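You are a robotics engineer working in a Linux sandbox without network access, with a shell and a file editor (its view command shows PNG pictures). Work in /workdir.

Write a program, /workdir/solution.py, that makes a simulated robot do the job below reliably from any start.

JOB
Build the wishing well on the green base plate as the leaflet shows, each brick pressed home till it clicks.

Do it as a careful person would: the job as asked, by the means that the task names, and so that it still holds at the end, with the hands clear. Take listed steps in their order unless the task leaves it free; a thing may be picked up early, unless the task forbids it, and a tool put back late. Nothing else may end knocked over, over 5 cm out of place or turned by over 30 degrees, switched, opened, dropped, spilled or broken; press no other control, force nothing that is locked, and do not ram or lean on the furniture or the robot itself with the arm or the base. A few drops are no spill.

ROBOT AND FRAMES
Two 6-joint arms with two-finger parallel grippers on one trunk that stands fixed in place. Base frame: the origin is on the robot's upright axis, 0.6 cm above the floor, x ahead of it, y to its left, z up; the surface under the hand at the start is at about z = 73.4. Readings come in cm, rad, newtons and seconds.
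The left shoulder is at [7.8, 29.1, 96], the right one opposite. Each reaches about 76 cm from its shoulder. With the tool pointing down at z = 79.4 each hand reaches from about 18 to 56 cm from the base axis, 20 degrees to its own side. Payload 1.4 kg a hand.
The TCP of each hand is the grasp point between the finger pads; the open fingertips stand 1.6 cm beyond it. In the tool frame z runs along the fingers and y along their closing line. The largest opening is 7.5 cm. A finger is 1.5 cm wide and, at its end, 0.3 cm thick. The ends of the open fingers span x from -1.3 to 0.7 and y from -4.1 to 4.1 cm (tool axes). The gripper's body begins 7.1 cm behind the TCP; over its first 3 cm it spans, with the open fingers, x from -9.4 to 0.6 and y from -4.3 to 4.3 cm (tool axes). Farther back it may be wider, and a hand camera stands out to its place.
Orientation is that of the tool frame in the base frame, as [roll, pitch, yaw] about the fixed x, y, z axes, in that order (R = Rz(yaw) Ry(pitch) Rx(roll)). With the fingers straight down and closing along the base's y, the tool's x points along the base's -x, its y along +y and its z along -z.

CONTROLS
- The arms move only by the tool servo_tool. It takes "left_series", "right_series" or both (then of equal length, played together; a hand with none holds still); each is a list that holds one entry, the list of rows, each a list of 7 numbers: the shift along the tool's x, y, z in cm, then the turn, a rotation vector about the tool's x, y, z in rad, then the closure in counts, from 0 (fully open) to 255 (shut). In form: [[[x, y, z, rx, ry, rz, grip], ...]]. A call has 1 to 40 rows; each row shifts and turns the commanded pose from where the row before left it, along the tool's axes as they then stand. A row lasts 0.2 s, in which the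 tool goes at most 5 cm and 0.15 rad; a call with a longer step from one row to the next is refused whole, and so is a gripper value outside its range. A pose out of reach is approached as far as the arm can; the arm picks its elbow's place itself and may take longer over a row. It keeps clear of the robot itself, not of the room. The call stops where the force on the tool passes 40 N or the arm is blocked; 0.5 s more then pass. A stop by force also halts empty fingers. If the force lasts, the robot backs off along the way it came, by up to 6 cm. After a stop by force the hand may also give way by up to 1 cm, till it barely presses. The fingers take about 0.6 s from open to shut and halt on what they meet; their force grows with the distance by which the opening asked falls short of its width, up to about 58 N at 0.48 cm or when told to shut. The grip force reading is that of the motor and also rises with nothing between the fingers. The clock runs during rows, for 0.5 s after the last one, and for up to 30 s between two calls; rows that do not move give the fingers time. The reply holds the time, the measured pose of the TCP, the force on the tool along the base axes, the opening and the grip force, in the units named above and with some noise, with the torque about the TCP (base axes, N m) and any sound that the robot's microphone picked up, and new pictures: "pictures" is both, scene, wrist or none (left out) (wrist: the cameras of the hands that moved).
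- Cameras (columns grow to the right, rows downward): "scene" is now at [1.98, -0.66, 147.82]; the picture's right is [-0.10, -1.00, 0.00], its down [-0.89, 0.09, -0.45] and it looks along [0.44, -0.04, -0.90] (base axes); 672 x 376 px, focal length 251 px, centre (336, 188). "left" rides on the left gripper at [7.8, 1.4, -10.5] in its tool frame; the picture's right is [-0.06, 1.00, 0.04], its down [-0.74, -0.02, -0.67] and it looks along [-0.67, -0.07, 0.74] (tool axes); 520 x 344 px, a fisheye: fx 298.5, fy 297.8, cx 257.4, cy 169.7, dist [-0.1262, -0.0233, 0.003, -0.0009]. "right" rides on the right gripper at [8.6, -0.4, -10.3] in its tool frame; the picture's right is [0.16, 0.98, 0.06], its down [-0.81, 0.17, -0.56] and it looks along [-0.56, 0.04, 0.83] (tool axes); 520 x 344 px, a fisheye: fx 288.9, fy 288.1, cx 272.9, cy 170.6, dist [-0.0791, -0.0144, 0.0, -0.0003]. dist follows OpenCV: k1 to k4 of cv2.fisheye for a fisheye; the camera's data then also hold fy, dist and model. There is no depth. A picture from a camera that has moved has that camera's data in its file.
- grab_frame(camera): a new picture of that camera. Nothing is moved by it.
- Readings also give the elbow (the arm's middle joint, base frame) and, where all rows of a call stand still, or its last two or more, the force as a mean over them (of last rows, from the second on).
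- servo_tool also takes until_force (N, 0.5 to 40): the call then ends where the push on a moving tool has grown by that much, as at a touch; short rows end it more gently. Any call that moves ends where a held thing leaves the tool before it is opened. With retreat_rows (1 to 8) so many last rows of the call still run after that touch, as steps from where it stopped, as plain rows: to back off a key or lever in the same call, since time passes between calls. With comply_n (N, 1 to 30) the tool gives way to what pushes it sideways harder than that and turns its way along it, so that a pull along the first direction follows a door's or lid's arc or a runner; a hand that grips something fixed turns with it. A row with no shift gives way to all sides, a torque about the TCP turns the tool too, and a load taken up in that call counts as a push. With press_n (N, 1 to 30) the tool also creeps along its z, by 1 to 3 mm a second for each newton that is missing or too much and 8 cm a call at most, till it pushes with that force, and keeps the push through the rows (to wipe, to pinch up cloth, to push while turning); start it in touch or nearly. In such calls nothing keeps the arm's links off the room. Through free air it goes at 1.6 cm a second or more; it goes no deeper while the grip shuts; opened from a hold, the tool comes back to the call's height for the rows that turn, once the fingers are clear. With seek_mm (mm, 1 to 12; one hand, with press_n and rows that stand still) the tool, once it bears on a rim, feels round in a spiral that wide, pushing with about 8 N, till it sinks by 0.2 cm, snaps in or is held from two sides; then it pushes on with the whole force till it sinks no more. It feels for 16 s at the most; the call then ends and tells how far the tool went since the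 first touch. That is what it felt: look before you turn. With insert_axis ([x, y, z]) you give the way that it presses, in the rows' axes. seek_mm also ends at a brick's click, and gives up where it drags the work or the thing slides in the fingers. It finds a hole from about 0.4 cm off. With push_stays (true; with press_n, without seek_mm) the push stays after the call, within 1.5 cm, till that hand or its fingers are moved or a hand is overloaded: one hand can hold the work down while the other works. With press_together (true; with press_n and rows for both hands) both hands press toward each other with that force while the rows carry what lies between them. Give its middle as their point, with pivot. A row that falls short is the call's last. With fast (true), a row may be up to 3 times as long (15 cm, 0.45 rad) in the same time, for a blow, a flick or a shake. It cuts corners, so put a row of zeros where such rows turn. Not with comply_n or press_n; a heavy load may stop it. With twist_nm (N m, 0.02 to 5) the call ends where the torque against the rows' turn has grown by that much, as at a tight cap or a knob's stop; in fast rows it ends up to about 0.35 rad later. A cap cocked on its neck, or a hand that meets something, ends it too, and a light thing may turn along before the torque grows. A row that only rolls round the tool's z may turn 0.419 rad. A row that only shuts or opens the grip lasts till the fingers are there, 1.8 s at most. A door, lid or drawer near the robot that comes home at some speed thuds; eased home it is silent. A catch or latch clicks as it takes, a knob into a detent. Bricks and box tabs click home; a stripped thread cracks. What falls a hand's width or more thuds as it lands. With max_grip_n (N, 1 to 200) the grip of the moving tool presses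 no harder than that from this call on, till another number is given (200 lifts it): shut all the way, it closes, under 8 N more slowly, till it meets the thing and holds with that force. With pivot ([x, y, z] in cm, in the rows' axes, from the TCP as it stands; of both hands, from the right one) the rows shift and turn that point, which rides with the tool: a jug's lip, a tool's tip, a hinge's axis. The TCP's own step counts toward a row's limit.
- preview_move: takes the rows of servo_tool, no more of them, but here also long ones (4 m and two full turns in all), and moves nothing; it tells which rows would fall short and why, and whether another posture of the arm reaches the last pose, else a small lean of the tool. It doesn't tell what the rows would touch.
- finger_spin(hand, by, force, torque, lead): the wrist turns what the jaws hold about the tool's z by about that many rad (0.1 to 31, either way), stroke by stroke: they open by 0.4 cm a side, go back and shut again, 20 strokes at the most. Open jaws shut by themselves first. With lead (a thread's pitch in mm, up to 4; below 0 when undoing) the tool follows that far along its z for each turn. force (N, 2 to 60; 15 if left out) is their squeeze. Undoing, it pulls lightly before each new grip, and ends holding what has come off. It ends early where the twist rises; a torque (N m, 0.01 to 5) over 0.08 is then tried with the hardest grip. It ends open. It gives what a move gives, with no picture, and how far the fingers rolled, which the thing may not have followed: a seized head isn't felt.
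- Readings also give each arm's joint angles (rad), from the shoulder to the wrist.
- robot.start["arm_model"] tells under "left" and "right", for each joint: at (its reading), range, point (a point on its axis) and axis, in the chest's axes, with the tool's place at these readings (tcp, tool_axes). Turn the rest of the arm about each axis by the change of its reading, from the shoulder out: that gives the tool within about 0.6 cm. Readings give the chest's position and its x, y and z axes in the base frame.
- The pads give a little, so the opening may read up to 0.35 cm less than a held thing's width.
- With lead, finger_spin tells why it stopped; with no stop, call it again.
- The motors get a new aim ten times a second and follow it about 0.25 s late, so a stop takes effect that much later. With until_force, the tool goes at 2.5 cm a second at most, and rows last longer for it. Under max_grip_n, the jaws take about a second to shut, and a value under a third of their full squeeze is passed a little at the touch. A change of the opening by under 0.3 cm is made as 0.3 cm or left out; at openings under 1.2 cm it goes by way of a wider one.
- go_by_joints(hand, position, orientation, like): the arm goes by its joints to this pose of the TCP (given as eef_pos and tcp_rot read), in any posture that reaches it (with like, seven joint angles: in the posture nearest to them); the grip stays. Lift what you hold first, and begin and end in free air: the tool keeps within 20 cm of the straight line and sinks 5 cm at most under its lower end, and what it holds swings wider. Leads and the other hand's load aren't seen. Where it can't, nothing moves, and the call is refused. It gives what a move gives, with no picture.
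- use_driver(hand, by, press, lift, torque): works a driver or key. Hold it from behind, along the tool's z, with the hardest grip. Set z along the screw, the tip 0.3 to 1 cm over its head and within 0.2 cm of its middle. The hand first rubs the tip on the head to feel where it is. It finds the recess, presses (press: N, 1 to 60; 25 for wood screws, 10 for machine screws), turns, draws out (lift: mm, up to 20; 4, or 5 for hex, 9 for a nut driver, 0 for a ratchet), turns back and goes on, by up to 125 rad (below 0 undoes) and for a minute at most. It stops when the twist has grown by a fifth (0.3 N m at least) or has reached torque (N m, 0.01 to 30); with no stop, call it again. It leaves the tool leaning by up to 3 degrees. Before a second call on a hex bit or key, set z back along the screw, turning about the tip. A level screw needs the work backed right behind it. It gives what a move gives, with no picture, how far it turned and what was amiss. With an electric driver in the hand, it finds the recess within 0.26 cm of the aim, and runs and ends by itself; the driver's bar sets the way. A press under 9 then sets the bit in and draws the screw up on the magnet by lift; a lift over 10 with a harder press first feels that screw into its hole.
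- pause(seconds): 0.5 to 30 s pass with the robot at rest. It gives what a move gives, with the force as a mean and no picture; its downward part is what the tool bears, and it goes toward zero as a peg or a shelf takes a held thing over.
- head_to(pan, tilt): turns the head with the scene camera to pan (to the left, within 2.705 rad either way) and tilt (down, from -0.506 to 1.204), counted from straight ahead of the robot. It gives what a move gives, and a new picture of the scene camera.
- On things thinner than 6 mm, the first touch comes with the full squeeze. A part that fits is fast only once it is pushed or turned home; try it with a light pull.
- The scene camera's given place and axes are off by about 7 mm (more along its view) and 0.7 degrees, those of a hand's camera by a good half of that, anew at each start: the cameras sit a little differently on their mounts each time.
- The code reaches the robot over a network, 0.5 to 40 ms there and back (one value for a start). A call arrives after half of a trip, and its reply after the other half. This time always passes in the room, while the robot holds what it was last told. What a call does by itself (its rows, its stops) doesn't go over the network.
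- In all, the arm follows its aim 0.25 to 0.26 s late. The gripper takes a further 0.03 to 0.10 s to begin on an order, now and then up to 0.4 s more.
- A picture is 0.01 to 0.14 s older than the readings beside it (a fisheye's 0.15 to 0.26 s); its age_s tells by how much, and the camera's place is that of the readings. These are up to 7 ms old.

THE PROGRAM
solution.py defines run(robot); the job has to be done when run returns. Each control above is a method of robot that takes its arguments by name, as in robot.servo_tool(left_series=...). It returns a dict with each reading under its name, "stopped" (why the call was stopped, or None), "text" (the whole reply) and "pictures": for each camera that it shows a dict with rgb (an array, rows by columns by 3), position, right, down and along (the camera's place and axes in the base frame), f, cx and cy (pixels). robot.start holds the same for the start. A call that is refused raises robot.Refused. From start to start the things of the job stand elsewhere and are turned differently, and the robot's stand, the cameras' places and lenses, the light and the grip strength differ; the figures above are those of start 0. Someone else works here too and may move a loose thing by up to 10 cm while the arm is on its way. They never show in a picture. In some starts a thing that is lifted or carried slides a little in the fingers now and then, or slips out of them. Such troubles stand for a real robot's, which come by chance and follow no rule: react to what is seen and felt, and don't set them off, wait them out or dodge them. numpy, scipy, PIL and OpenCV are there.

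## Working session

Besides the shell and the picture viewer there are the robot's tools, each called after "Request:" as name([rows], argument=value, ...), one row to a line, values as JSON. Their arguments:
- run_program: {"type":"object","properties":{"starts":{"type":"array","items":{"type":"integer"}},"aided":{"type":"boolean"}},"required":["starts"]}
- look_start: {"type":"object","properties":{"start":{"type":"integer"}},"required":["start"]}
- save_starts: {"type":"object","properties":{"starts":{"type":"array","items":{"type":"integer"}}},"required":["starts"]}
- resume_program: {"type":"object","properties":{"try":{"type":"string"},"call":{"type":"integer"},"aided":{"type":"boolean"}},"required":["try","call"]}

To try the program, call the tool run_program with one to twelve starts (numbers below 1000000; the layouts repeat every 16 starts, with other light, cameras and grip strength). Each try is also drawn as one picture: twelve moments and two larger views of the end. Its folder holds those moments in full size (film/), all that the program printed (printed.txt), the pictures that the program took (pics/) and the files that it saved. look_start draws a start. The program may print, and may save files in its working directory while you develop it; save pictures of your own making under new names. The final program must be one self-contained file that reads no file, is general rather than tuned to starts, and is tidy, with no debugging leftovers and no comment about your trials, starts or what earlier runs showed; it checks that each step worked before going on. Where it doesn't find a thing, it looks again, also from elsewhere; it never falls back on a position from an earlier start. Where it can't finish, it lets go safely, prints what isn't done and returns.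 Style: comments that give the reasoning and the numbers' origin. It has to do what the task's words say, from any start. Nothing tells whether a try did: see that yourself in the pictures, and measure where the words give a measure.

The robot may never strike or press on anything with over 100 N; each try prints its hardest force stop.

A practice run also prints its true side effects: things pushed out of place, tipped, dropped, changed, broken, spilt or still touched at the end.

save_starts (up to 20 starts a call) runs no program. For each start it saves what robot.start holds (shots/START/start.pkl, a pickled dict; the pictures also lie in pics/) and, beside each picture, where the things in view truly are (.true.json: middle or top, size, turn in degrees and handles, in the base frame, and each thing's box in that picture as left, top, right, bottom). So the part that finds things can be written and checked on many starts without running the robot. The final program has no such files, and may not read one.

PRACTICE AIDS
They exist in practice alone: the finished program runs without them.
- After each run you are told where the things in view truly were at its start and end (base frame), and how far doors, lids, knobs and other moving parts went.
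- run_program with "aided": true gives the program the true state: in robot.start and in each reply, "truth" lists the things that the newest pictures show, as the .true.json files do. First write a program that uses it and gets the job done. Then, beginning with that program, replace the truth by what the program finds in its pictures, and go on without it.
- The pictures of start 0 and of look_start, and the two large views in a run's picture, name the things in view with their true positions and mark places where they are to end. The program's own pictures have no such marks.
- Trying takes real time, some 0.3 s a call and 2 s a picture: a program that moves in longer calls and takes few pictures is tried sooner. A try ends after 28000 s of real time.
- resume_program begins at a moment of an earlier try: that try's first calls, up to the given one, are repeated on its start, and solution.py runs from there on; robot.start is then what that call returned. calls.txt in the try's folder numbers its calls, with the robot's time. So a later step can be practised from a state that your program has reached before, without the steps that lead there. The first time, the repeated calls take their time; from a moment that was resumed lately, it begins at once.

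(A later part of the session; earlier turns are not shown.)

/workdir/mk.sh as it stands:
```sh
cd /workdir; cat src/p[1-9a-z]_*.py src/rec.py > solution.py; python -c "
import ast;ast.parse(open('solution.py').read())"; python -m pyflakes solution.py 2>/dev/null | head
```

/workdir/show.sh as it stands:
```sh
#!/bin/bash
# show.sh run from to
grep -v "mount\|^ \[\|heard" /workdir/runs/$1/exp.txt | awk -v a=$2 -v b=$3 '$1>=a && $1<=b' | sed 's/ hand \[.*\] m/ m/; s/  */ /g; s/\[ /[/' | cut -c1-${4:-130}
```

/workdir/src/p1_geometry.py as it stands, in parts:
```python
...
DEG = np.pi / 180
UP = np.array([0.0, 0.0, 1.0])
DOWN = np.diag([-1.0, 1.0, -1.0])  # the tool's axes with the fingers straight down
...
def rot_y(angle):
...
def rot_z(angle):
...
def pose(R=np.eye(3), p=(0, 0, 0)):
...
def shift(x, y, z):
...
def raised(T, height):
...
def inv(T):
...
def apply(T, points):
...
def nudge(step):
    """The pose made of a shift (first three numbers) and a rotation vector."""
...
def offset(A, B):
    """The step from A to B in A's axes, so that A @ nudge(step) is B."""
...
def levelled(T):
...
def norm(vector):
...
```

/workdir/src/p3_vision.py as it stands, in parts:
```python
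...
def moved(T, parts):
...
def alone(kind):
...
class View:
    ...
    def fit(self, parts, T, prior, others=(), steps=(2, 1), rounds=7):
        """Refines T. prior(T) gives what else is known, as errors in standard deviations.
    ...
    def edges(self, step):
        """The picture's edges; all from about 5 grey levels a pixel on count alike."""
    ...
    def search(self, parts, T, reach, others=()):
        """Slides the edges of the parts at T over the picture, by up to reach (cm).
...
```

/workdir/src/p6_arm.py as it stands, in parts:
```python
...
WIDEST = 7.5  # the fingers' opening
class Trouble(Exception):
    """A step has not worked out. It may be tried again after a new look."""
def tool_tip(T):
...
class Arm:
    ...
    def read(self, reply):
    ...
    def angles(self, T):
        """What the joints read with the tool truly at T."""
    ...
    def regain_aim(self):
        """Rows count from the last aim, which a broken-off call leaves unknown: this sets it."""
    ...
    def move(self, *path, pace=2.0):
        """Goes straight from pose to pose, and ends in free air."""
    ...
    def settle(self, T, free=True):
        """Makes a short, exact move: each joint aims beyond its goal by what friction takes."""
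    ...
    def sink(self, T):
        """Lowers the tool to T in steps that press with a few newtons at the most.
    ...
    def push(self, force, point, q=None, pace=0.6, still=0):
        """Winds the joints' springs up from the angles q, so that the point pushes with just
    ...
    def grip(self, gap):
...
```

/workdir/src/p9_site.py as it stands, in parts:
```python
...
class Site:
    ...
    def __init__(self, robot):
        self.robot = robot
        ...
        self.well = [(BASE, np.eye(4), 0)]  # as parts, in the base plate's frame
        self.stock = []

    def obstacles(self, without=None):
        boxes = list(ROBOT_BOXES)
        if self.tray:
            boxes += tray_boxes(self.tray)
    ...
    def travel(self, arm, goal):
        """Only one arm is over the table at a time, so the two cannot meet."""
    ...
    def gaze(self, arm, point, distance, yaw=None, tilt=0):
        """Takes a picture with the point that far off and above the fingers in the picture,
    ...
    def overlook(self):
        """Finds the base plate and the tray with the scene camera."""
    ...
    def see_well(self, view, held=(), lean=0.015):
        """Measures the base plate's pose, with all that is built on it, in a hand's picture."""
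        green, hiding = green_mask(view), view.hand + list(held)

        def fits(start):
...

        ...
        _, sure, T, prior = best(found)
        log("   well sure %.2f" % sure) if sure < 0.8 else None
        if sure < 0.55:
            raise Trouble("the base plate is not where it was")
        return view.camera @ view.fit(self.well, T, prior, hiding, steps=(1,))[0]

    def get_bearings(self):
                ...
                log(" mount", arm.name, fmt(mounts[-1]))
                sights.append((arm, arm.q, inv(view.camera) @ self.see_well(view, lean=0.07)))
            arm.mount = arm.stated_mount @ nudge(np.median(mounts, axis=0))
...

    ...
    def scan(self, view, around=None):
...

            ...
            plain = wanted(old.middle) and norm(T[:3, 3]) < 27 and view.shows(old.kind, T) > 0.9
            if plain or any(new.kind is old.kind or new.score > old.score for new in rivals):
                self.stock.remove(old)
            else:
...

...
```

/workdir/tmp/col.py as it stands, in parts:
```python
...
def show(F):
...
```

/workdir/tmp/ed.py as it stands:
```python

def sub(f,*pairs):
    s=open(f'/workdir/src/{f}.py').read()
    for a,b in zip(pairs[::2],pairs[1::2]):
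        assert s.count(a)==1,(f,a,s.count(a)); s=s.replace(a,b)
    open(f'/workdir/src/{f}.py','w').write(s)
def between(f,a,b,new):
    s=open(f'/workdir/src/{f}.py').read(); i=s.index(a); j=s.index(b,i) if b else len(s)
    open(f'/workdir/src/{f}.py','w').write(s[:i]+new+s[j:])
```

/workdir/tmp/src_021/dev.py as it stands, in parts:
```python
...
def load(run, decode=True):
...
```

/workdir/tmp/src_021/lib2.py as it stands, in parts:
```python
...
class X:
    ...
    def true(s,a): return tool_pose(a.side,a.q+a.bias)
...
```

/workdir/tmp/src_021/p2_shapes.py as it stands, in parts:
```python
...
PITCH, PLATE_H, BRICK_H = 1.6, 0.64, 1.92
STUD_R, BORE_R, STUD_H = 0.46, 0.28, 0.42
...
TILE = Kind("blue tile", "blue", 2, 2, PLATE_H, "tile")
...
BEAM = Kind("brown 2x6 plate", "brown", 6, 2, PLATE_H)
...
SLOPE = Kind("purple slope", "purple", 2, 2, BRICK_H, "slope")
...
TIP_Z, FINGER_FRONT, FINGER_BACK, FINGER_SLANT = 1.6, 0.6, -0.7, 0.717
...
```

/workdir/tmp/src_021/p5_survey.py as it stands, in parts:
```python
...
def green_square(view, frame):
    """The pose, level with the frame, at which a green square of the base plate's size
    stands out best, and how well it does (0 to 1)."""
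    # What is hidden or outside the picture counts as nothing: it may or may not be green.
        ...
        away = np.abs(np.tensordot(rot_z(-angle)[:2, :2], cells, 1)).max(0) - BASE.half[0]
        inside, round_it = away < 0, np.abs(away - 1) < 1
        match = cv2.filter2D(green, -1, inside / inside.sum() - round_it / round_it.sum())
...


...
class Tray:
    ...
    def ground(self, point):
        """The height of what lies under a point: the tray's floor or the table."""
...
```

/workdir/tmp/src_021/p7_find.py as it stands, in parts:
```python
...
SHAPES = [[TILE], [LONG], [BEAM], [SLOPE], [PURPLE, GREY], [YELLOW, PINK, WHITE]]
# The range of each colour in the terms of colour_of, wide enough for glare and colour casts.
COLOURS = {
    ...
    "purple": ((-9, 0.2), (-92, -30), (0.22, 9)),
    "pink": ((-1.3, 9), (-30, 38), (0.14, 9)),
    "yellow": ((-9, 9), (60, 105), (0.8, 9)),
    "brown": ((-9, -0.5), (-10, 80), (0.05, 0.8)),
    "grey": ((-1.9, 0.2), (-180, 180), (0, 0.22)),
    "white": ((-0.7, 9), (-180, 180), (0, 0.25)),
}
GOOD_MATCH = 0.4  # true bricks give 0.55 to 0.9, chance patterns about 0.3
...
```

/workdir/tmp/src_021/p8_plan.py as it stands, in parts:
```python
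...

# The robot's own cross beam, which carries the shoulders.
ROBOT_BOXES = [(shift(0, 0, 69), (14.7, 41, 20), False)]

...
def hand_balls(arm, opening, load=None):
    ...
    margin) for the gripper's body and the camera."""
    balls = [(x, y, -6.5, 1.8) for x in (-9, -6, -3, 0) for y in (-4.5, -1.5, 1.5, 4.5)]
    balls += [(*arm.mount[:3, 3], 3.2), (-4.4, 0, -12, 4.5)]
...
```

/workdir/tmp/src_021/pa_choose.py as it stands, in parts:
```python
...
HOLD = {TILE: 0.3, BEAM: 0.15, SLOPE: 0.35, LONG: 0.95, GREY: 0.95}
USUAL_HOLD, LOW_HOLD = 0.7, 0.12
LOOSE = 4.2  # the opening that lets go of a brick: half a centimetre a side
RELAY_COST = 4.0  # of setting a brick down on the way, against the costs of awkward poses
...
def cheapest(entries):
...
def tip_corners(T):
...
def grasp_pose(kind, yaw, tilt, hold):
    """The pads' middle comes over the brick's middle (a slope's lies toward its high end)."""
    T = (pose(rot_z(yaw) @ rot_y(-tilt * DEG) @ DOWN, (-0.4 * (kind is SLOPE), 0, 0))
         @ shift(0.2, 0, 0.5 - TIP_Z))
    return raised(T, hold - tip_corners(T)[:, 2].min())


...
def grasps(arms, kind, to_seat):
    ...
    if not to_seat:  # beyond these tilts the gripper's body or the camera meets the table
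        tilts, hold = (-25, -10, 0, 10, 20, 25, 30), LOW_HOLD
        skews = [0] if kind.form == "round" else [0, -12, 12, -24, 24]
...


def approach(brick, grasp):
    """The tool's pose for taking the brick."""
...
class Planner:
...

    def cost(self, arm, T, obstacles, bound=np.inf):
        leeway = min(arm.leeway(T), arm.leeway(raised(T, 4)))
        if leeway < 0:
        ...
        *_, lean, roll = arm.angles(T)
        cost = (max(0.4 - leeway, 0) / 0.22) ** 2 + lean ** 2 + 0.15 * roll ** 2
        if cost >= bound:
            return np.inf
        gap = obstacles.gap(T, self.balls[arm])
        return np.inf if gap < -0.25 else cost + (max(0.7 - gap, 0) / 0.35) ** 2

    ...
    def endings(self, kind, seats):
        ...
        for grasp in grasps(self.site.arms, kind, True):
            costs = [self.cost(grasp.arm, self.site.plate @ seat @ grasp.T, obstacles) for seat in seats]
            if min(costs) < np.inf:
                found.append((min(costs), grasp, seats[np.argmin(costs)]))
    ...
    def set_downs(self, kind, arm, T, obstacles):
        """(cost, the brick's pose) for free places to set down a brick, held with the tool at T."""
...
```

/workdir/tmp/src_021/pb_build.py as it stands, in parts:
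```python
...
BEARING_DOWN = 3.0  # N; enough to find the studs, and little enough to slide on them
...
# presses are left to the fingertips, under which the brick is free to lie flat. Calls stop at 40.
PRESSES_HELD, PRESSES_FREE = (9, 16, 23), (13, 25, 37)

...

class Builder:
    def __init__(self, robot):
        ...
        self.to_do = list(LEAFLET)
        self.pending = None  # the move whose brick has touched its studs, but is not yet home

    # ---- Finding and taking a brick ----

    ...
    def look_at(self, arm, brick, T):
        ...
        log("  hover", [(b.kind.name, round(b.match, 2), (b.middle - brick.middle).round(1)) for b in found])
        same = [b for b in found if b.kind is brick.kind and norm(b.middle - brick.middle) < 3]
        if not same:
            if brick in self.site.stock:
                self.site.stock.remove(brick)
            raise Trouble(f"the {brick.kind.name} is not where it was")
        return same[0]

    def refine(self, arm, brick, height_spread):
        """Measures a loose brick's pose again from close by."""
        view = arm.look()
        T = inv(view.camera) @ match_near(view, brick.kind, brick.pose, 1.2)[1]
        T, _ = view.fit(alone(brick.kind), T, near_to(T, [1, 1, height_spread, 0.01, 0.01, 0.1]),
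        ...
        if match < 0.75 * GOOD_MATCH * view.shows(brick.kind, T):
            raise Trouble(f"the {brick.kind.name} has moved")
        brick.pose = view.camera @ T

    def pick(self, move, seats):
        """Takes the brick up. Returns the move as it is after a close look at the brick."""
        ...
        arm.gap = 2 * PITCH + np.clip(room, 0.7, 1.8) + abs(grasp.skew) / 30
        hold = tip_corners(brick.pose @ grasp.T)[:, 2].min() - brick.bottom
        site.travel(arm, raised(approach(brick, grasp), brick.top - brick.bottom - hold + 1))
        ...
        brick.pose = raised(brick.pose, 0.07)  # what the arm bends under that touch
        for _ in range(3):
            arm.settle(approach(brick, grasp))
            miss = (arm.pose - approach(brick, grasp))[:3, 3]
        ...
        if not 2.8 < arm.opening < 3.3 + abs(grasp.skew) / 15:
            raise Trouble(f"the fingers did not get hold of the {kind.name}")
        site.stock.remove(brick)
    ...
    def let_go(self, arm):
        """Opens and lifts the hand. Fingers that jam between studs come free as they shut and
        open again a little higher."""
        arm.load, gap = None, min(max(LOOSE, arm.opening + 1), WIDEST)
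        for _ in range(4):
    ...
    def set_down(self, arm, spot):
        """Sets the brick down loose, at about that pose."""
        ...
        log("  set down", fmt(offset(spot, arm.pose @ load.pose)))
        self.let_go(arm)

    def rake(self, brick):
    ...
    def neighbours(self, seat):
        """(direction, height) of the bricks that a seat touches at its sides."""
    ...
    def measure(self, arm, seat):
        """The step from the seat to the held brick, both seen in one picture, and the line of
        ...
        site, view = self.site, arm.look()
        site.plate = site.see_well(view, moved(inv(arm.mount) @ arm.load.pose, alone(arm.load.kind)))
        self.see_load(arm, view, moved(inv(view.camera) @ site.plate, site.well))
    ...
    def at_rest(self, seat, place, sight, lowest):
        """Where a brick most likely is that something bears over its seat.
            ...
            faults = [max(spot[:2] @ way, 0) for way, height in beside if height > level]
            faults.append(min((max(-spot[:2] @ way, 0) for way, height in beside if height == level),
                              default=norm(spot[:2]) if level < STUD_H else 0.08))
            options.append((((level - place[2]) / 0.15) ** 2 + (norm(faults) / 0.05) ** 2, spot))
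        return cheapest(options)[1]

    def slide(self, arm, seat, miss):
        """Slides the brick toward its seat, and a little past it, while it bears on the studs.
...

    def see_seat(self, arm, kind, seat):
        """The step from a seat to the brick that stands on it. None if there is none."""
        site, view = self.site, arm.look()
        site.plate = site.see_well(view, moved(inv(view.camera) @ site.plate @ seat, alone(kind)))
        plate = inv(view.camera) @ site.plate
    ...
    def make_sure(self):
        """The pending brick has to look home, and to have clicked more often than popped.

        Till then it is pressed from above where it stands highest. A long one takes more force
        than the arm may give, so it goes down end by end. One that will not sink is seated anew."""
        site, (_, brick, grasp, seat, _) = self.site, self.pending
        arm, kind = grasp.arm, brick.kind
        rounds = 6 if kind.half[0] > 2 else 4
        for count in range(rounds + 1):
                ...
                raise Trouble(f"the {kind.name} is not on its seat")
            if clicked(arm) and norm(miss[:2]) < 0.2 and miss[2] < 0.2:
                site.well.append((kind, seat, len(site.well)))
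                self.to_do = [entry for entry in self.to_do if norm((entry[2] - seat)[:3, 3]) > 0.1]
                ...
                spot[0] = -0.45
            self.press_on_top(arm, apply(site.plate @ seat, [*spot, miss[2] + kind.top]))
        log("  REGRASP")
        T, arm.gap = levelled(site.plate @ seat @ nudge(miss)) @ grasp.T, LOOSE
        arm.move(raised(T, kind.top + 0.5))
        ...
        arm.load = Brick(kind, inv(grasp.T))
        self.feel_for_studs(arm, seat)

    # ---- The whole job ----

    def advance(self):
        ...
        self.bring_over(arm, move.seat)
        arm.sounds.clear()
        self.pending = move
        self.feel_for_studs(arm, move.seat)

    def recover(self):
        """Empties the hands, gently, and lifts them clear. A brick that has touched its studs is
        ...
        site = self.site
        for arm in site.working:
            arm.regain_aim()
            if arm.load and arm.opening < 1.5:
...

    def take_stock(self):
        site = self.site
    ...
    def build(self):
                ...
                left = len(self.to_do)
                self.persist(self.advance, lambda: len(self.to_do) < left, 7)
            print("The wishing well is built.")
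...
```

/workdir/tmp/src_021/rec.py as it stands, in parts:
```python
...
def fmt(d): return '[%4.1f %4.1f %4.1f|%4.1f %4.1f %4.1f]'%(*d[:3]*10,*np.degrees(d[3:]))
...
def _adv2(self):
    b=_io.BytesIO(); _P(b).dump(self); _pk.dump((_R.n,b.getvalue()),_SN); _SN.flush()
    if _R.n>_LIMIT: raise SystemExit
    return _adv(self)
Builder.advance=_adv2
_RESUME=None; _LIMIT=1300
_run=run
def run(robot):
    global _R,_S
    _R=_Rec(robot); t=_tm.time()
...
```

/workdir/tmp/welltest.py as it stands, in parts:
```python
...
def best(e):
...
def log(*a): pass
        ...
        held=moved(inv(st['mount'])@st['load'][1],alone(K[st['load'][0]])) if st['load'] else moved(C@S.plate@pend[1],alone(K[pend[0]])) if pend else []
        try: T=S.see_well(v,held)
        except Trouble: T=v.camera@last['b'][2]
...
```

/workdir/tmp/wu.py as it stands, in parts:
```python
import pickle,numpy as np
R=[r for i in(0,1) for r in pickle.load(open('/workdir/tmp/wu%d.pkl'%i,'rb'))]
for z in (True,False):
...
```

```bash
cd /workdir && awk '$1>=915 && $1<=975' runs/021_start0/exp.txt | sed 's/ hand \[.*\] m/ m/; s/  */ /g' | cut -c1-140; echo; awk '$1>=965 && $1<=1020' runs/021_start5/exp.txt | sed 's/ hand \[.*\] m/ m/; s/  */ /g' | cut -c1-140
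```

```text
916 shut [-0.9 -0.0 0.6|-0.0 -0.2 0.0] 3.06
918 load [-1.1 0.1 3.2|-0.1 0.8 0.7] m0.44
920 miss [-5.9 -0.5 24.0|-0.2 -0.5 0.1] m0.42
922 miss [ 1.2 3.1 7.8|-0.0 -0.3 0.4] m0.44
926 miss [ 0.8 1.9 4.0|-0.4 -0.1 0.4] m0.45
926 rests [0.6 1.9 4.2]
929 slide 1.2 [-2. -3. -0.8]
931 miss [ 0.3 0.2 3.4|-0.4 0.1 0.4] m0.46
931 rests [0.1 0.3 3.6]
934 ! heard: click
934 press 23 ['click'] [-3.1 -0.9 -5.4]
936 ! heard: pop, pop
939 check [ 0.1 0.3 0.0|-0.7 0.8 -0.4] rawz -0.5 m0.62 ['click', 'pop', 'pop']
944 ! heard: click
947 press 37 [] [-4.5 -1.9 -7.3]
951 check [-0.1 0.2 0.0| 0.1 1.5 0.0] rawz -0.5 m0.64 ['click', 'pop', 'pop', 'click']
958 press 37 [] [-4.6 -1.2 -7.4]
962 check [-0.1 0.3 0.0|-0.1 1.1 0.2] rawz -0.3 m0.68 ['click', 'pop', 'pop', 'click']
969 press 37 [] [-4.8 -1. -7.4]
973 check [ 0.0 0.3 0.0|-0.1 0.7 -0.1] rawz -0.3 m0.66 ['click', 'pop', 'pop', 'click']

968 shut [ 0.5 -0.0 0.7|-0.0 0.2 0.0] 3.08
970 load [-2.0 0.3 4.7|-0.3 2.9 -0.3] m0.44
972 miss [-2.1 3.3 22.3| 0.5 0.3 -0.5] m0.41
974 miss [-1.4 -0.5 11.3| 0.4 -0.0 0.2] m0.41
978 miss [ 0.3 0.0 3.2| 0.2 -0.5 0.0] m0.41
978 rests [0.1 0. 3.3]
981 press 23 [] [-5.6 -0.5 -6.9]
986 check [ 0.2 -0.1 0.3|-0.9 -2.4 -0.5] rawz -0.2 m0.68 []
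993 ! heard: pop
994 ! heard: click
995 press 37 ['pop', 'click'] [ -8.4 -0.6 -10.4]
999 check [-0.0 -0.0 0.3| 0.5 -0.5 -0.0] rawz -0.5 m0.67 ['pop', 'click']
1006 press 37 [] [ -7.5 -2.7 -10.5]
1010 check [ 0.0 -0.0 0.0| 0.3 -0.6 0.0] rawz -0.3 m0.65 ['pop', 'click']
1017 press 37 [] [ -7.4 -2.9 -10.1]
```

```bash
cd /workdir && sh show.sh 021_start1 392 450 110 | grep -v "well share"; echo; sh show.sh 021_start11 208 277 110 | grep -v "well share"
```

```text
394 shut [-1.9 -0.0 -1.4| 0.0 -0.2 0.0] 3.05
396 load [-3.0 0.4 1.4| 0.4 -1.0 0.7] m0.30
398 miss [-5.5 1.1 20.6| 0.1 1.8 -0.0] m0.35
400 miss [-2.2 -2.4 9.6|-0.2 0.4 -0.2] m0.34
404 miss [-1.3 -2.0 4.8|-0.2 0.4 -0.0] m0.33
404 rests [-0.5 -1.9 4.2]
408 slide 1.7 [0.6 4.8 0. ]
410 miss [-1.4 1.6 4.4|-0.4 0.3 -0.1] m0.33
410 rests [-1.2 1.7 4.2]
413 slide 1.2 [1.6 -4.2 0.5]
415 miss [-2.9 -1.9 5.2|-0.6 -0.4 0.5] m0.32
415 rests [-1.5 -1.7 4.2]
418 slide 1.2 [2. 3.5 0.3]
420 miss [-1.9 0.0 5.3| 0.1 0.1 -0.1] m0.34
420 rests [0. 0.3 3.9]
423 press 23 [] [-2.9 -2.7 -5.2]
428 check [6.8 0.1 4.2|-1.5 1.9 1.0] rawz 2.4 m0.21 []
428 TROUBLE the white round brick is not on its seat
429 STEP 5 white round brick t=600 cost 1.8 [47.82 10.89 75.64]
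431 hover [('white round brick', 0.46, array([0.6, 0.7, 1.2]))]
431 grasp right 30 0 cost 5.9 [42.13 4.97 75.09]
433 refine [-2.8 -6.9 -2.0| 0.3 -0.0 0.1] 0.41
438 ground 0.18 room 4.75 F 1.3
439 refine [-3.3 -2.7 -0.3| 1.3 -0.7 1.4] 0.35
441 shut [1.1 0.0 -0.0|-0.0 -0.3 -0.0] 3.1
443 load [-1.4 0.0 3.2| 0.9 1.0 0.8] m0.25
449 set down [4.5 5.0 5.2| 1.3 -1.2 -0.0]

209 load [-0.7 0.0 1.9|-0.1 -0.5 0.1] m0.52
211 miss [-1.5 0.8 27.1|-0.2 0.9 -0.3] m0.60
213 miss [-1.0 3.1 13.8| 0.3 0.5 0.3] m0.59
217 miss [0.2 2.0 4.4| 0.1 0.1 -0.4] m0.59
217 rests [0.3 2. 4.2]
219 slide 0.8 [-0.1 -3.4 0. ]
221 miss [0.8 -0.2 4.3|-0.2 0.2 -0.2] m0.59
221 rests [-1. -0.2 6.4]
225 slide 1.7 [2.3 1.7 -0. ]
228 miss [0.8 -0.3 4.6|-0.5 -0.1 -0.2] m0.59
228 rests [-0.7 -0.2 6.4]
232 slide 1.7 [1.7 1.4 -0.4]
235 miss [0.9 -0.2 4.4|-0.3 0.2 -0.1] m0.58
235 rests [-0.8 -0.1 6.4]
239 slide 1.7 [2.3 1.4 -0.1]
243 miss [0.9 -0.3 4.5|-0.5 0.2 -0.2] m0.59
243 rests [-0.8 -0.2 6.4]
248 slide 2.3 [2.7 1.3 -0.4]
252 miss [2.4 0.2 4.4|-0.6 0.2 -0.1] m0.59
252 rests [0.7 0.2 6.4]
255 slide 1.2 [-2.5 -1. -0.1]
258 miss [1.5 0.1 4.2|-0.2 0.5 0.3] m0.58
258 rests [-0.4 0.2 6.4]
262 slide 1.7 [2. -0.2 0.2]
265 miss [1.9 -0.3 4.6|-0.6 0.1 0.2] m0.59
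265 rests [0.4 -0.2 6.4]
269 slide 1.7 [-2.2 1. -0.5]
272 check [-0.9 7.6 4.2|-0.7 0.3 -7.0] rawz 4.1 m0.23 []
272 TROUBLE the grey 2x6 brick is not on its seat
275 sweep [-4. 44.] 14
277 sweep [-4. 22.] 15
277 STEP 3 grey 2x6 brick t=487 cost 3.3 [37.73 5.77 74.84]
```

```bash
cd /workdir && sh show.sh 021_start12 620 760 110 | grep -v "well share\|miss"; echo; sh show.sh 021_start8 272 360 110 | grep -v "well share\|miss"; grep -h " ground " runs/021_*/exp.txt | awk '{print $3}' | sort -n | tr '\n' ' '
```

```text
621 load [-1.4 0.2 2.1|-0.5 -0.8 -0.2] m0.51
629 rests [0.8 0.9 19.2]
633 slide 1.7 [-2.1 -1.9 -0.6]
636 rests [0.7 0.9 19.2]
640 slide 1.7 [-2.4 -1.4 -0.1]
643 rests [0.9 1.1 19.2]
647 slide 1.7 [-2.2 -1.6 0.4]
650 rests [0.9 1.3 19.2]
654 slide 1.7 [-2.7 -3.2 0.3]
657 rests [0.1 -0. 19.2]
660 slide 1.2 [-1.6 0. -0.4]
663 rests [0.3 -0.1 19.2]
664 slide 0.4 [-1.7 -0. 0.2]
667 rests [0.4 -0. 19.2]
668 slide 0.4 [-1.9 -0. 0. ]
671 rests [0.4 -0. 19.2]
673 slide 0.8 [-1.9 -0.1 0.1]
676 check [-0.2 0.3 3.3|-1.1 2.2 1.5] rawz 2.3 m0.62 []
684 press 37 [] [-4.1 -2.3 -9. ]
688 check [-0.1 0.4 3.3|-0.9 2.3 1.6] rawz 2.2 m0.62 []
695 press 37 [] [-3.4 -3.4 -9.1]
699 check [-0.0 0.5 3.0|-1.1 1.1 2.9] rawz 2.1 m0.62 []
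699 REGRASP
708 rests [1.1 0.9 4.2]
712 slide 1.7 [-1.3 -2.9 -0.5]
714 rests [1.2 0.9 4.2]
719 slide 2.3 [-2.4 -1.3 0.1]
721 rests [0.1 0.6 3. ]
724 press 23 [] [-1.6 0.4 -2.6]
729 check [-0.1 0.6 2.4|-1.5 1.0 3.1] rawz 1.8 m0.60 []
737 press 37 [] [-5.1 -2.4 -9.1]
741 check [-0.4 0.8 4.2| 0.2 5.5 3.0] rawz 2.8 m0.59 []
748 press 37 [] [-5.5 -0.7 -9. ]
752 check [0.0 -0.5 3.0|-0.6 0.2 1.2] rawz 2.1 m0.67 []
752 REGRASP

272 shut [-0.1 -0.0 -0.7|-0.0 -0.0 -0.0] 3.08
274 load [-2.4 -0.5 4.2|-0.1 -0.6 -0.4] m0.45
282 rests [-3.3 -0.3 19.2]
287 slide 2.3 [8. -0.2 0.3]
290 rests [5.3 -3.4 19.2]
296 rests [-1.5 -0.4 19.2]
300 slide 1.7 [3.5 1.5 0. ]
303 rests [-0.1 -0.1 19.2]
305 slide 0.8 [1.2 1.3 -0. ]
308 rests [-0.1 -0.1 19.2]
310 slide 0.8 [1.2 1.3 -0. ]
313 rests [-0.1 -0. 19.2]
315 slide 0.8 [1.1 1.9 -0.1]
318 rests [-0.1 -0.1 19.2]
319 slide 0.4 [0.4 2. 0.4]
322 rests [-0.7 0.6 19.2]
325 slide 1.2 [3.2 -2.2 -3.1]
328 check [2.9 0.3 6.4|-0.1 -4.1 -0.2] rawz 6.1 m0.41 []
328 REGRASP
338 rests [1.1 0.9 6.4]
343 slide 2.3 [-3.5 -2. 0.3]
346 rests [0.7 0.6 6.4]
348 slide 0.8 [-1.6 -1.8 0.5]
351 rests [1. 0.5 6.4]
356 slide 2.3 [-2.9 -1.3 0.3]
359 rests [0.9 0.2 6.4]
0.07 0.09 0.15 0.18 0.18 0.18 0.23 0.23 0.23 0.24 0.24 0.24 0.24 0.25 0.25 0.25 0.25 0.25 0.25 0.26 0.26 0.27 0.27 0.27 0.28 0.28 0.28 0.28 0.29 0.29 0.29 0.29 0.29 0.29 0.29 0.30 0.30 0.30 0.31 0.31 0.31 0.32 0.32 0.32 0.32 0.32 0.32 0.33 0.33 0.33 0.33 0.33 0.33 0.34 0.34 0.34 0.34 0.34 0.34 0.34 0.34 0.34 0.35 0.35 0.35 0.35 0.35 0.36 0.36 0.36 0.36 0.36 0.36 0.36 0.36 0.36 0.36 0.37 0.37 0.37 0.38 0.38 0.38 0.38 0.39 0.39 0.40 0.40 0.40 0.40 0.40 0.40 0.41 0.41 0.41 0.41 0.42 0.42 0.43 0.43 0.43 0.43 0.44 0.45 0.45 0.46 0.46 0.47 0.47 0.48 0.49 0.49 0.49 0.50 0.51 0.51 0.54 0.61 0.72 0.94 1.13 1.26 1.65 2.63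 
```

```bash
cd /workdir && cat > tmp/e1.py <<'E'
exec(open('tmp/ed.py').read())
sub('p5_survey','''    """The pose, level with the frame, at which a green square of the base plate's size
    stands out best, and how well it does (0 to 1)."""''','''    """The pose, level with the frame, at which the base plate's border (which is never built
    on) stands out best, and how well it does (0 to 1)."""''',
'inside, round_it = away < 0, np.abs(away - 1) < 1','inside, round_it = np.abs(away + PITCH / 2) < PITCH / 2, np.abs(away - 1) < 1')
sub('p7_find','''wide enough for glare and colour casts.''','''wide enough for glare and shadows.''',
'"pink": ((-1.3, 9)','"pink": ((-1.8, 9)','(60, 105), (0.8, 9)','(60, 105), (0.6, 9)','"white": ((-0.7, 9)','"white": ((-1.1, 9)')
sub('p8_plan','''# The robot's own cross beam, which carries the shoulders.
ROBOT_BOXES = [(shift(0, 0, 69), (14.7, 41, 20), False)]''','''# The robot's own cross beam, which carries the shoulders, and its wider lower part.
ROBOT_BOXES = [(shift(0, 0, 69), (14.7, 41, 20), False), (shift(0, 0, 63), (18.5, 41, 20), False)]''',
'''[(x, y, -6.5, 1.8) for x in (-9, -6, -3, 0) for y in (-4.5, -1.5, 1.5, 4.5)]''','''[(x, y, -7.6, 1.9) for x in (-8.2, -5.6, -3, -0.4) for y in (-4.5, -1.5, 1.5, 4.5)]''')
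sub('p9_site','''        self.stock = []

''','''        self.stock = []
        self.lost = False  # the base plate was not where it was expected
        self.vouched = False  # its pose has been confirmed since the last brick went on

''',
'''        """Measures the base plate's pose, with all that is built on it, in a hand's picture."""''',
'''        """Measures the base plate's pose, with all that is built on it, in a hand's picture.

        Also returns how sure that is: about 1 if it is right, and seldom over 0.8 if not."""''',
'''        log("   well sure %.2f" % sure) if sure < 0.8 else None
        if sure < 0.55:
            raise Trouble("the base plate is not where it was")
        return view.camera @ view.fit(self.well, T, prior, hiding, steps=(1,))[0]
''','''        return view.camera @ view.fit(self.well, T, prior, hiding, steps=(1,))[0], sure

    def track(self, view, held):
        """Follows the loose base plate in a picture from close by."""
        plate, sure = self.see_well(view, held)
        jumped = norm((plate - self.plate)[:2, 3]) > 0.8
        log("   well sure %.2f jump %.1f" % (sure, norm((plate - self.plate)[:2, 3]))) if sure < 0.85 or jumped else None
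        if sure < (0.9 if jumped else 0.4 if self.vouched else 0.82):
            self.lost = True
            raise Trouble("the base plate is not where it was")
        self.plate, self.vouched = plate, True

    def relocate(self, arm):
        """Looks for the base plate from so far off that all of it is in view."""
        held = moved(inv(arm.mount) @ arm.load.pose, alone(arm.load.kind)) if arm.load else ()
        sights = []
        for across, tilt in ((0, 0), (10, -15), (-10, 15)):
            view = self.gaze(arm, self.plate[:3, 3] + (0, across, 0), 33, tilt=tilt)
            sights.append(self.see_well(view, held)[::-1])
            log("   relocate %.2f" % sights[-1][0], (sights[-1][1] - self.plate)[:3, 3])
            if sights[-1][0] > 0.88:
                break
        sure, plate = best(sights)
        if sure < 0.65:
            self.overlook()
            raise Trouble("the base plate is not to be made out")
        self.plate, self.lost, self.vouched = levelled(plate), False, True
''',
'self.see_well(view, lean=0.07)))','self.see_well(view, lean=0.07)[0]))',
'''            if plain or any(new.kind is old.kind or new.score > old.score for new in rivals):
''','''            # The hand's shadow may spoil a known brick's colour, but it leaves its shape.
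            gone = plain and (rivals or view.search(alone(old.kind), T, 1.5)[0] < GOOD_MATCH)
            if gone or any(new.kind is old.kind or new.score > old.score for new in rivals):
''')
sub('pa_choose','''USUAL_HOLD, LOW_HOLD = 0.7, 0.12
''','''USUAL_HOLD = 0.7
RELAY_HOLD = {TILE: 0.12, BEAM: 0.15, SLOPE: 0.15}  # a slope may be taken by its low edge
''',
'''    T = (pose(rot_z(yaw) @ rot_y(-tilt * DEG) @ DOWN, (-0.4 * (kind is SLOPE), 0, 0))
         @ shift(0.2, 0, 0.5 - TIP_Z))''','''    middle = -0.4 * np.cos(yaw) ** 2 * (kind is SLOPE), 0, 0
    T = pose(rot_z(yaw) @ rot_y(-tilt * DEG) @ DOWN, middle) @ shift(0.2, 0, 0.5 - TIP_Z)''',
'(-25, -10, 0, 10, 20, 25, 30), LOW_HOLD','(-25, -10, 0, 10, 20, 25, 30), RELAY_HOLD.get(kind, USUAL_HOLD)',
'''    def cost(self, arm, T, obstacles, bound=np.inf):
''','''    def cost(self, arm, T, obstacles, bound=np.inf, strain=1):
''',
'cost = (max(0.4 - leeway, 0) / 0.22) ** 2 + lean','cost = strain * (max(0.4 - leeway, 0) / 0.22) ** 2 + lean',
'''        gap = obstacles.gap(T, self.balls[arm])
        return np.inf if gap < -0.25 else''','''        balls = self.balls[arm]
        lowest = (apply(T, balls[:, :3])[:, 2] - balls[:, 3])[balls[:, 3] > 0].min()
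        gap = min(obstacles.gap(T, balls), lowest - self.site.plate[2, 3])
        return np.inf if gap < -0.1 else''',
'''            costs = [self.cost(grasp.arm, self.site.plate @ seat @ grasp.T, obstacles) for seat in seats]
''','''            # An arm near the end of its range presses askew and drags the base plate.
            costs = [self.cost(grasp.arm, self.site.plate @ seat @ grasp.T, obstacles, strain=2)
                     for seat in seats]
''')
between('pb_build','PRESSES_HELD, PRESSES_FREE =','class Builder','''PRESSES_HELD, PRESSES_FREE = (9, 16, 23), (13, 25, 36)


def clicked(arm):
    """A brick clicks as it goes home, and pops if it comes loose again."""
    return arm.sounds.count("click") > arm.sounds.count("pop")


''')
sub('pb_build','''        same = [b for b in found if b.kind is brick.kind and norm(b.middle - brick.middle) < 3]
        if not same:
            if brick in self.site.stock:
                self.site.stock.remove(brick)
            raise Trouble(f"the {brick.kind.name} is not where it was")
        return same[0]
''','''        for other in self.site.stock:
            if other.kind is brick.kind and norm(other.middle - brick.middle) < 3:
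                return other
        raise Trouble(f"the {brick.kind.name} is not where it was")
''',
'brick.pose, 1.2)[1]','brick.pose, reach)[1]','def refine(self, arm, brick, height_spread):','def refine(self, arm, brick, reach, height_spread):',
'''            raise Trouble(f"the {brick.kind.name} has moved")
''','''            self.site.stock.remove(brick)
            raise Trouble(f"the {brick.kind.name} has moved")
''')
between('pb_build','        hold = tip_corners(brick.pose @ grasp.T)','        for _ in range(3):\n            arm.settle(approach','''        self.straddle(arm, brick, grasp)
''')
sub('pb_build','''    def pick(self, move, seats):''','''    def straddle(self, arm, brick, grasp):
        """Lowers the open fingers round the brick, measuring it anew on the way."""
        hold = tip_corners(brick.pose @ grasp.T)[:, 2].min() - brick.bottom
        depth = brick.top - brick.bottom - hold
        self.site.travel(arm, raised(approach(brick, grasp), depth + 1))
        self.refine(arm, brick, 2, 0.3)
        T = approach(brick, grasp)
        arm.settle(raised(T, depth + 0.3))
        # Pictures leave the height 2 mm open, so for a low hold the tips feel for the ground.
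        feel = hold < 0.33
        touched = arm.sink(raised(T, -1.8 * feel))
        above = tip_corners(arm.pose)[:, 2].min() - brick.bottom
        log("  ground" if feel else "  down", "%.2f F %.1f" % (above, arm.support), touched)
        if touched and above > max(0.5, hold + 0.3):
            raise Trouble("the fingers came down on something")
        if feel:
            brick.pose = raised(brick.pose, max(above, -0.2))
        self.refine(arm, brick, 1.2, 0.02 if feel else 0.1)
        brick.pose = raised(brick.pose, 0.07 * feel)  # what the arm bends under that touch
        for _ in range(3):
            arm.settle(approach(brick, grasp))
            miss = (arm.pose - approach(brick, grasp))[:3, 3]
            if norm(miss[:2]) < 0.2 and abs(miss[2]) < (0.07 if feel else 0.12):
                break

    def pick(self, move, seats):''',
'''        self.straddle(arm, brick, grasp)
        for _ in range(3):
            arm.settle(approach(brick, grasp))
            miss = (arm.pose - approach(brick, grasp))[:3, 3]
            if norm(miss[:2]) < 0.2 and abs(miss[2]) < 0.07:
                break
''','''        self.straddle(arm, brick, grasp)
''',
'''            raise Trouble(f"the fingers did not get hold''','''            self.let_go(arm)
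            raise Trouble(f"the fingers did not get hold''',
'''        arm.load, gap = None, min(max(LOOSE, arm.opening + 1), WIDEST)''','''        arm.load, gap = None, arm.gap or np.clip(arm.opening + 1, LOOSE, WIDEST)''',
'''            faults.append(min((max(-spot[:2] @ way, 0) for way, height in beside if height == level),
                              default=norm(spot[:2]) if level < STUD_H else 0.08))
            options.append((((level - place[2]) / 0.15) ** 2''','''            faults.append(min((max(-spot[:2] @ way, 0) for way, height in beside if height == level),
                              default=0))
            faults.append(norm(spot[:2]) if level < STUD_H else 0.08)
            options.append((((level - place[2]) / 0.13) ** 2''',
'site.plate = site.see_well(view, moved(inv(arm.mount)','site.track(view, moved(inv(arm.mount)',
'site.plate = site.see_well(view, moved(inv(view.camera)','site.track(view, moved(inv(view.camera)')
between('pb_build','    def slide(self','    def see_seat','''    def slide(self, arm, seat, miss, stuck):
        """Slides the brick back by its miss, and a little more, while it bears on the studs.

        Friction makes the joints miss by a millimetre, and the studs allow half of that. But
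        once they have caught the brick, the loose base plate just goes along with it. If it
        has been stuck, it goes farther, and along one row of studs and then the other."""
        goal, start = self.site.plate @ seat, arm.pose
        back = -miss[:2] * ((1, 1), (0, 1), (1, 0))[stuck]
        way = goal[:3, :2] @ back / (norm(back) + 1e-6)
        q = arm.angles(goal @ shift(*miss[:2] + back, miss[2]) @ inv(goal @ nudge(miss)) @ start)
        for sideways in (0.4, 0.8, 1.2, 1.7, 2.3, 3):
            arm.push(sideways * way - BEARING_DOWN * UP, (start @ arm.load.pose)[:3, 3], q, pace=0.3)
            gone = ((arm.pose - start) @ arm.load.pose)[:3, 3]
            if gone @ way > norm(back) + 0.12 + 0.08 * stuck or gone[2] < -0.25:
                break
        log("   slide", stuck, sideways, (goal[:3, :3].T @ gone * 10).round(1))

    def press(self, arm, point, forces):
        """Presses down harder and harder till it clicks, and eases off again.

        A held brick is let go before the load is all gone: the unbending arm would prise it up."""
        start, heard = arm.pose, len(arm.sounds)
        for force in forces:
            arm.push(-force * UP, point, pace=0.9, still=1)
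            if clicked(arm):
                break
        log("   press", force, arm.sounds[heard:], ((arm.pose - start)[:3, 3] * 10).round(1))
        arm.push(-0.3 * force * UP, point, pace=2.5)
        arm.gap = LOOSE if arm.load else 0
        arm.push(-UP, point, pace=1.5)

    def berth(self, seat):
        """A brick comes down this far from its seat, so as to miss the neighbours' edges."""
        return -0.3 * sum((way for way, _ in self.neighbours(seat)), np.zeros(2))

    def tool_over(self, arm, seat, height):
        return self.site.plate @ seat @ shift(*self.berth(seat), height) @ inv(arm.load.pose)

    def bring_over(self, arm, seat):
        """Carries the brick to just over its seat, correcting by what the pictures show."""
        shoulder = max((height for _, height in self.neighbours(seat)), default=0)
        summit = max(kind.top + (T - seat)[2, 3] for kind, T, _ in self.site.well)
        for _ in range(3):
            self.site.travel(arm, self.tool_over(arm, seat, summit + 1.6))
            if norm(self.measure(arm, seat)[0][:2]) < 1.2:
                break
        for _ in range(5):
            arm.settle(self.tool_over(arm, seat, shoulder + 0.85))
            self.measure(arm, seat)
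            left = offset(self.tool_over(arm, seat, 0) @ arm.load.pose, arm.pose @ arm.load.pose)
            if norm(left[:2]) < 0.35 and norm(left[3:]) < 2.5 * DEG:
                return
        raise Trouble(f"the {arm.load.kind.name} does not come to rest over its seat")

    def feel_for_studs(self, arm, seat):
        """Lowers the held brick, and slides it till the studs catch it."""
        kind, slid, stuck, place = arm.load.kind, False, 0, 9 * UP
        for _ in range(12):
            if place[2] > STUD_H + 0.01:
                arm.sink(self.tool_over(arm, seat, 0))
            arm.push(-BEARING_DOWN * UP, (arm.pose @ arm.load.pose)[:3, 3])
            miss, sight = self.measure(arm, seat)
            before, place = place, self.at_rest(seat, miss[:3], sight, 0.26 if slid else 0.35)
            log("    rests", (place * 10).round(1))
            stuck = stuck + 1 if norm(place - before) < 0.07 else 0
            square = norm(place[:2]) < 0.15 and abs(miss[5]) < 0.04 / kind.half[0] ** 0.4
            if clicked(arm) or (place[2] < STUD_H - 0.01 and (square or stuck > 1)):
                return
            if norm(place[:2]) > 0.7 or norm(miss[3:5]) > 6 * DEG or stuck > 2:
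                arm.move(raised(arm.pose, 1), self.tool_over(arm, seat, place[2] + 0.8))
                self.measure(arm, seat)
                place = 9 * UP
            else:  # from a neighbour's top it has to go to its berth first
                aside = self.berth(seat) * (place[2] > STUD_H + 0.2)
                self.slide(arm, seat, np.r_[place[:2] - aside, place[2], miss[3:]], stuck)
                slid = True
        raise Trouble(f"the {kind.name} does not find its studs")

    def put_on(self, move):
        """Seats the held brick, presses it and lets go."""
        arm, self.pending = move.grasp.arm, None
        self.feel_for_studs(arm, move.seat)
        self.pending = move
        if arm.load.kind is not TILE:  # it is so low that the fingers would jam between the studs
            self.press(arm, (arm.pose @ arm.load.pose)[:3, 3], PRESSES_HELD)
        self.let_go(arm)

''')
sub('pb_build','''        """The pending brick has to look home, and to have clicked more often than popped.
''','''        """The pending brick has to look home and to have clicked.
''',
'''            if clicked(arm) and norm(miss[:2]) < 0.2 and miss[2] < 0.2:
''','''            # Clicks at the same moment are heard as one, so after pops the last sound decides.
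            heard = clicked(arm) or (arm.sounds[-1:] == ["click"] and self.presses > 1)
            if norm(miss[:2]) < 0.2 and miss[2] < 0.2 and (heard or self.presses > 11):
                if not heard:
                    print(f"The {kind.name} sits flush, but no click was heard.")
''',
'''                self.pending = None
                return
''','''                self.pending, site.vouched = None, False
                return
''',
'''miss[2] + kind.top]))
''','''miss[2] + kind.top]))
            self.presses += 1
''',
'''        site, (_, brick, grasp, seat, _) = self.site, self.pending
        arm, kind = grasp.arm, brick.kind
''','''        site, move = self.site, self.pending
        grasp, seat, arm, kind = move.grasp, move.seat, move.grasp.arm, move.brick.kind
''',
'''        self.feel_for_studs(arm, seat)

''','''        self.put_on(move)

''',
'''        arm.sounds.clear()
        self.pending = move
        self.feel_for_studs(arm, move.seat)
''','''        arm.sounds, self.presses = [], 0
        self.put_on(move)
''',
'''but is not yet home
''','''but is not yet home
        self.presses = 0  # how often that brick has been pressed from above
''')
between('pb_build','        for arm in site.working:\n            arm.regain_aim()','    def take_stock','''        for arm in site.working[:]:
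            arm.regain_aim()
            if arm.load and self.pending:
                self.let_go(arm)
            elif arm.load:
                arm.grip(0)
                if arm.opening < 1.5:
                    arm.load, self.last_seen = None, tool_tip(arm.pose)
            if site.tray and tool_tip(arm.pose)[2] < site.plate[2, 3] + 16:
                arm.move(raised(arm.pose, 3.5))
            if site.lost:
                site.relocate(arm)
            if arm.load:
                ways = self.planner.set_downs(arm.load.kind, arm, inv(arm.load.pose), site.obstacles())
                self.set_down(arm, cheapest(ways)[1])

    def persist(self, action, done, tries):
        """Repeats an action till its purpose is served, putting things right after a mishap."""
        reasons, tidy = ["it took too many moves"], True
        for _ in range(tries):
            try:
                if not tidy:
                    self.recover()
                tidy = True
                action()
                if done():
                    return
            except (Trouble, self.robot.Refused) as trouble:
                reasons.append(str(trouble))
                log("TROUBLE", trouble)
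                tidy = False
                if reasons.count(str(trouble)) > 4:
                    break
        with suppress(Trouble, self.robot.Refused):
            self.recover()
        raise Trouble(reasons[-1])

''')
sub('pb_build','len(self.to_do) < left, 7)','len(self.to_do) < left, 14)')
E
python tmp/e1.py && sh mk.sh && sed -i 's/try: T=S.see_well(v,held)/try: T=S.see_well(v,held)[0]/' tmp/welltest.py && export OMP_NUM_THREADS=1 OPENBLAS_NUM_THREADS=1 && (timeout 570 python tmp/welltest.py 0 & timeout 570 python tmp/welltest.py 1; wait; python tmp/wu.py)
```

```text
still 607 wrong 0 right lowest [0.46 0.47 0.69 0.73 0.75 0.77 0.84 0.84 0.84 0.85] wrong highest []
moved 607 wrong 50 right lowest [0.5  0.65 0.69 0.7  0.71 0.71 0.72 0.73 0.78 0.79] wrong highest [0.98 0.95 0.81 0.74 0.7  0.67 0.67 0.61 0.59 0.59 0.58 0.57 0.56 0.56
 0.56 0.55 0.55 0.55 0.54 0.52]
[]
```

```bash
cd /workdir && cat > tmp/e2.py <<'E'
exec(open('tmp/ed.py').read())
sub('rec','''    if _R.n>_LIMIT: raise SystemExit
''','''    if _R.n>_LIMIT: raise SystemExit
    S=self.site
    if len(S.well) in (4,11,16) and len(S.well) not in _DONE and not self.pending:
        _DONE.add(len(S.well)); true=S.plate; d=rot_z(len(S.well)+_R.n)@[8,0,0]
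        v=S.gaze(S.working[0],true[:3,3]+d,33); S.plate=shift(*d)@true
        T,sure=S.see_well(v); S.plate=true; log('HOOK far %.2f'%sure,fmt(offset(true,T)))
''','_RESUME=None; _LIMIT=1300','_RESUME=None; _LIMIT=1400; _DONE=set()')
E
python tmp/e2.py && sh mk.sh
```

```text
(no output)
```

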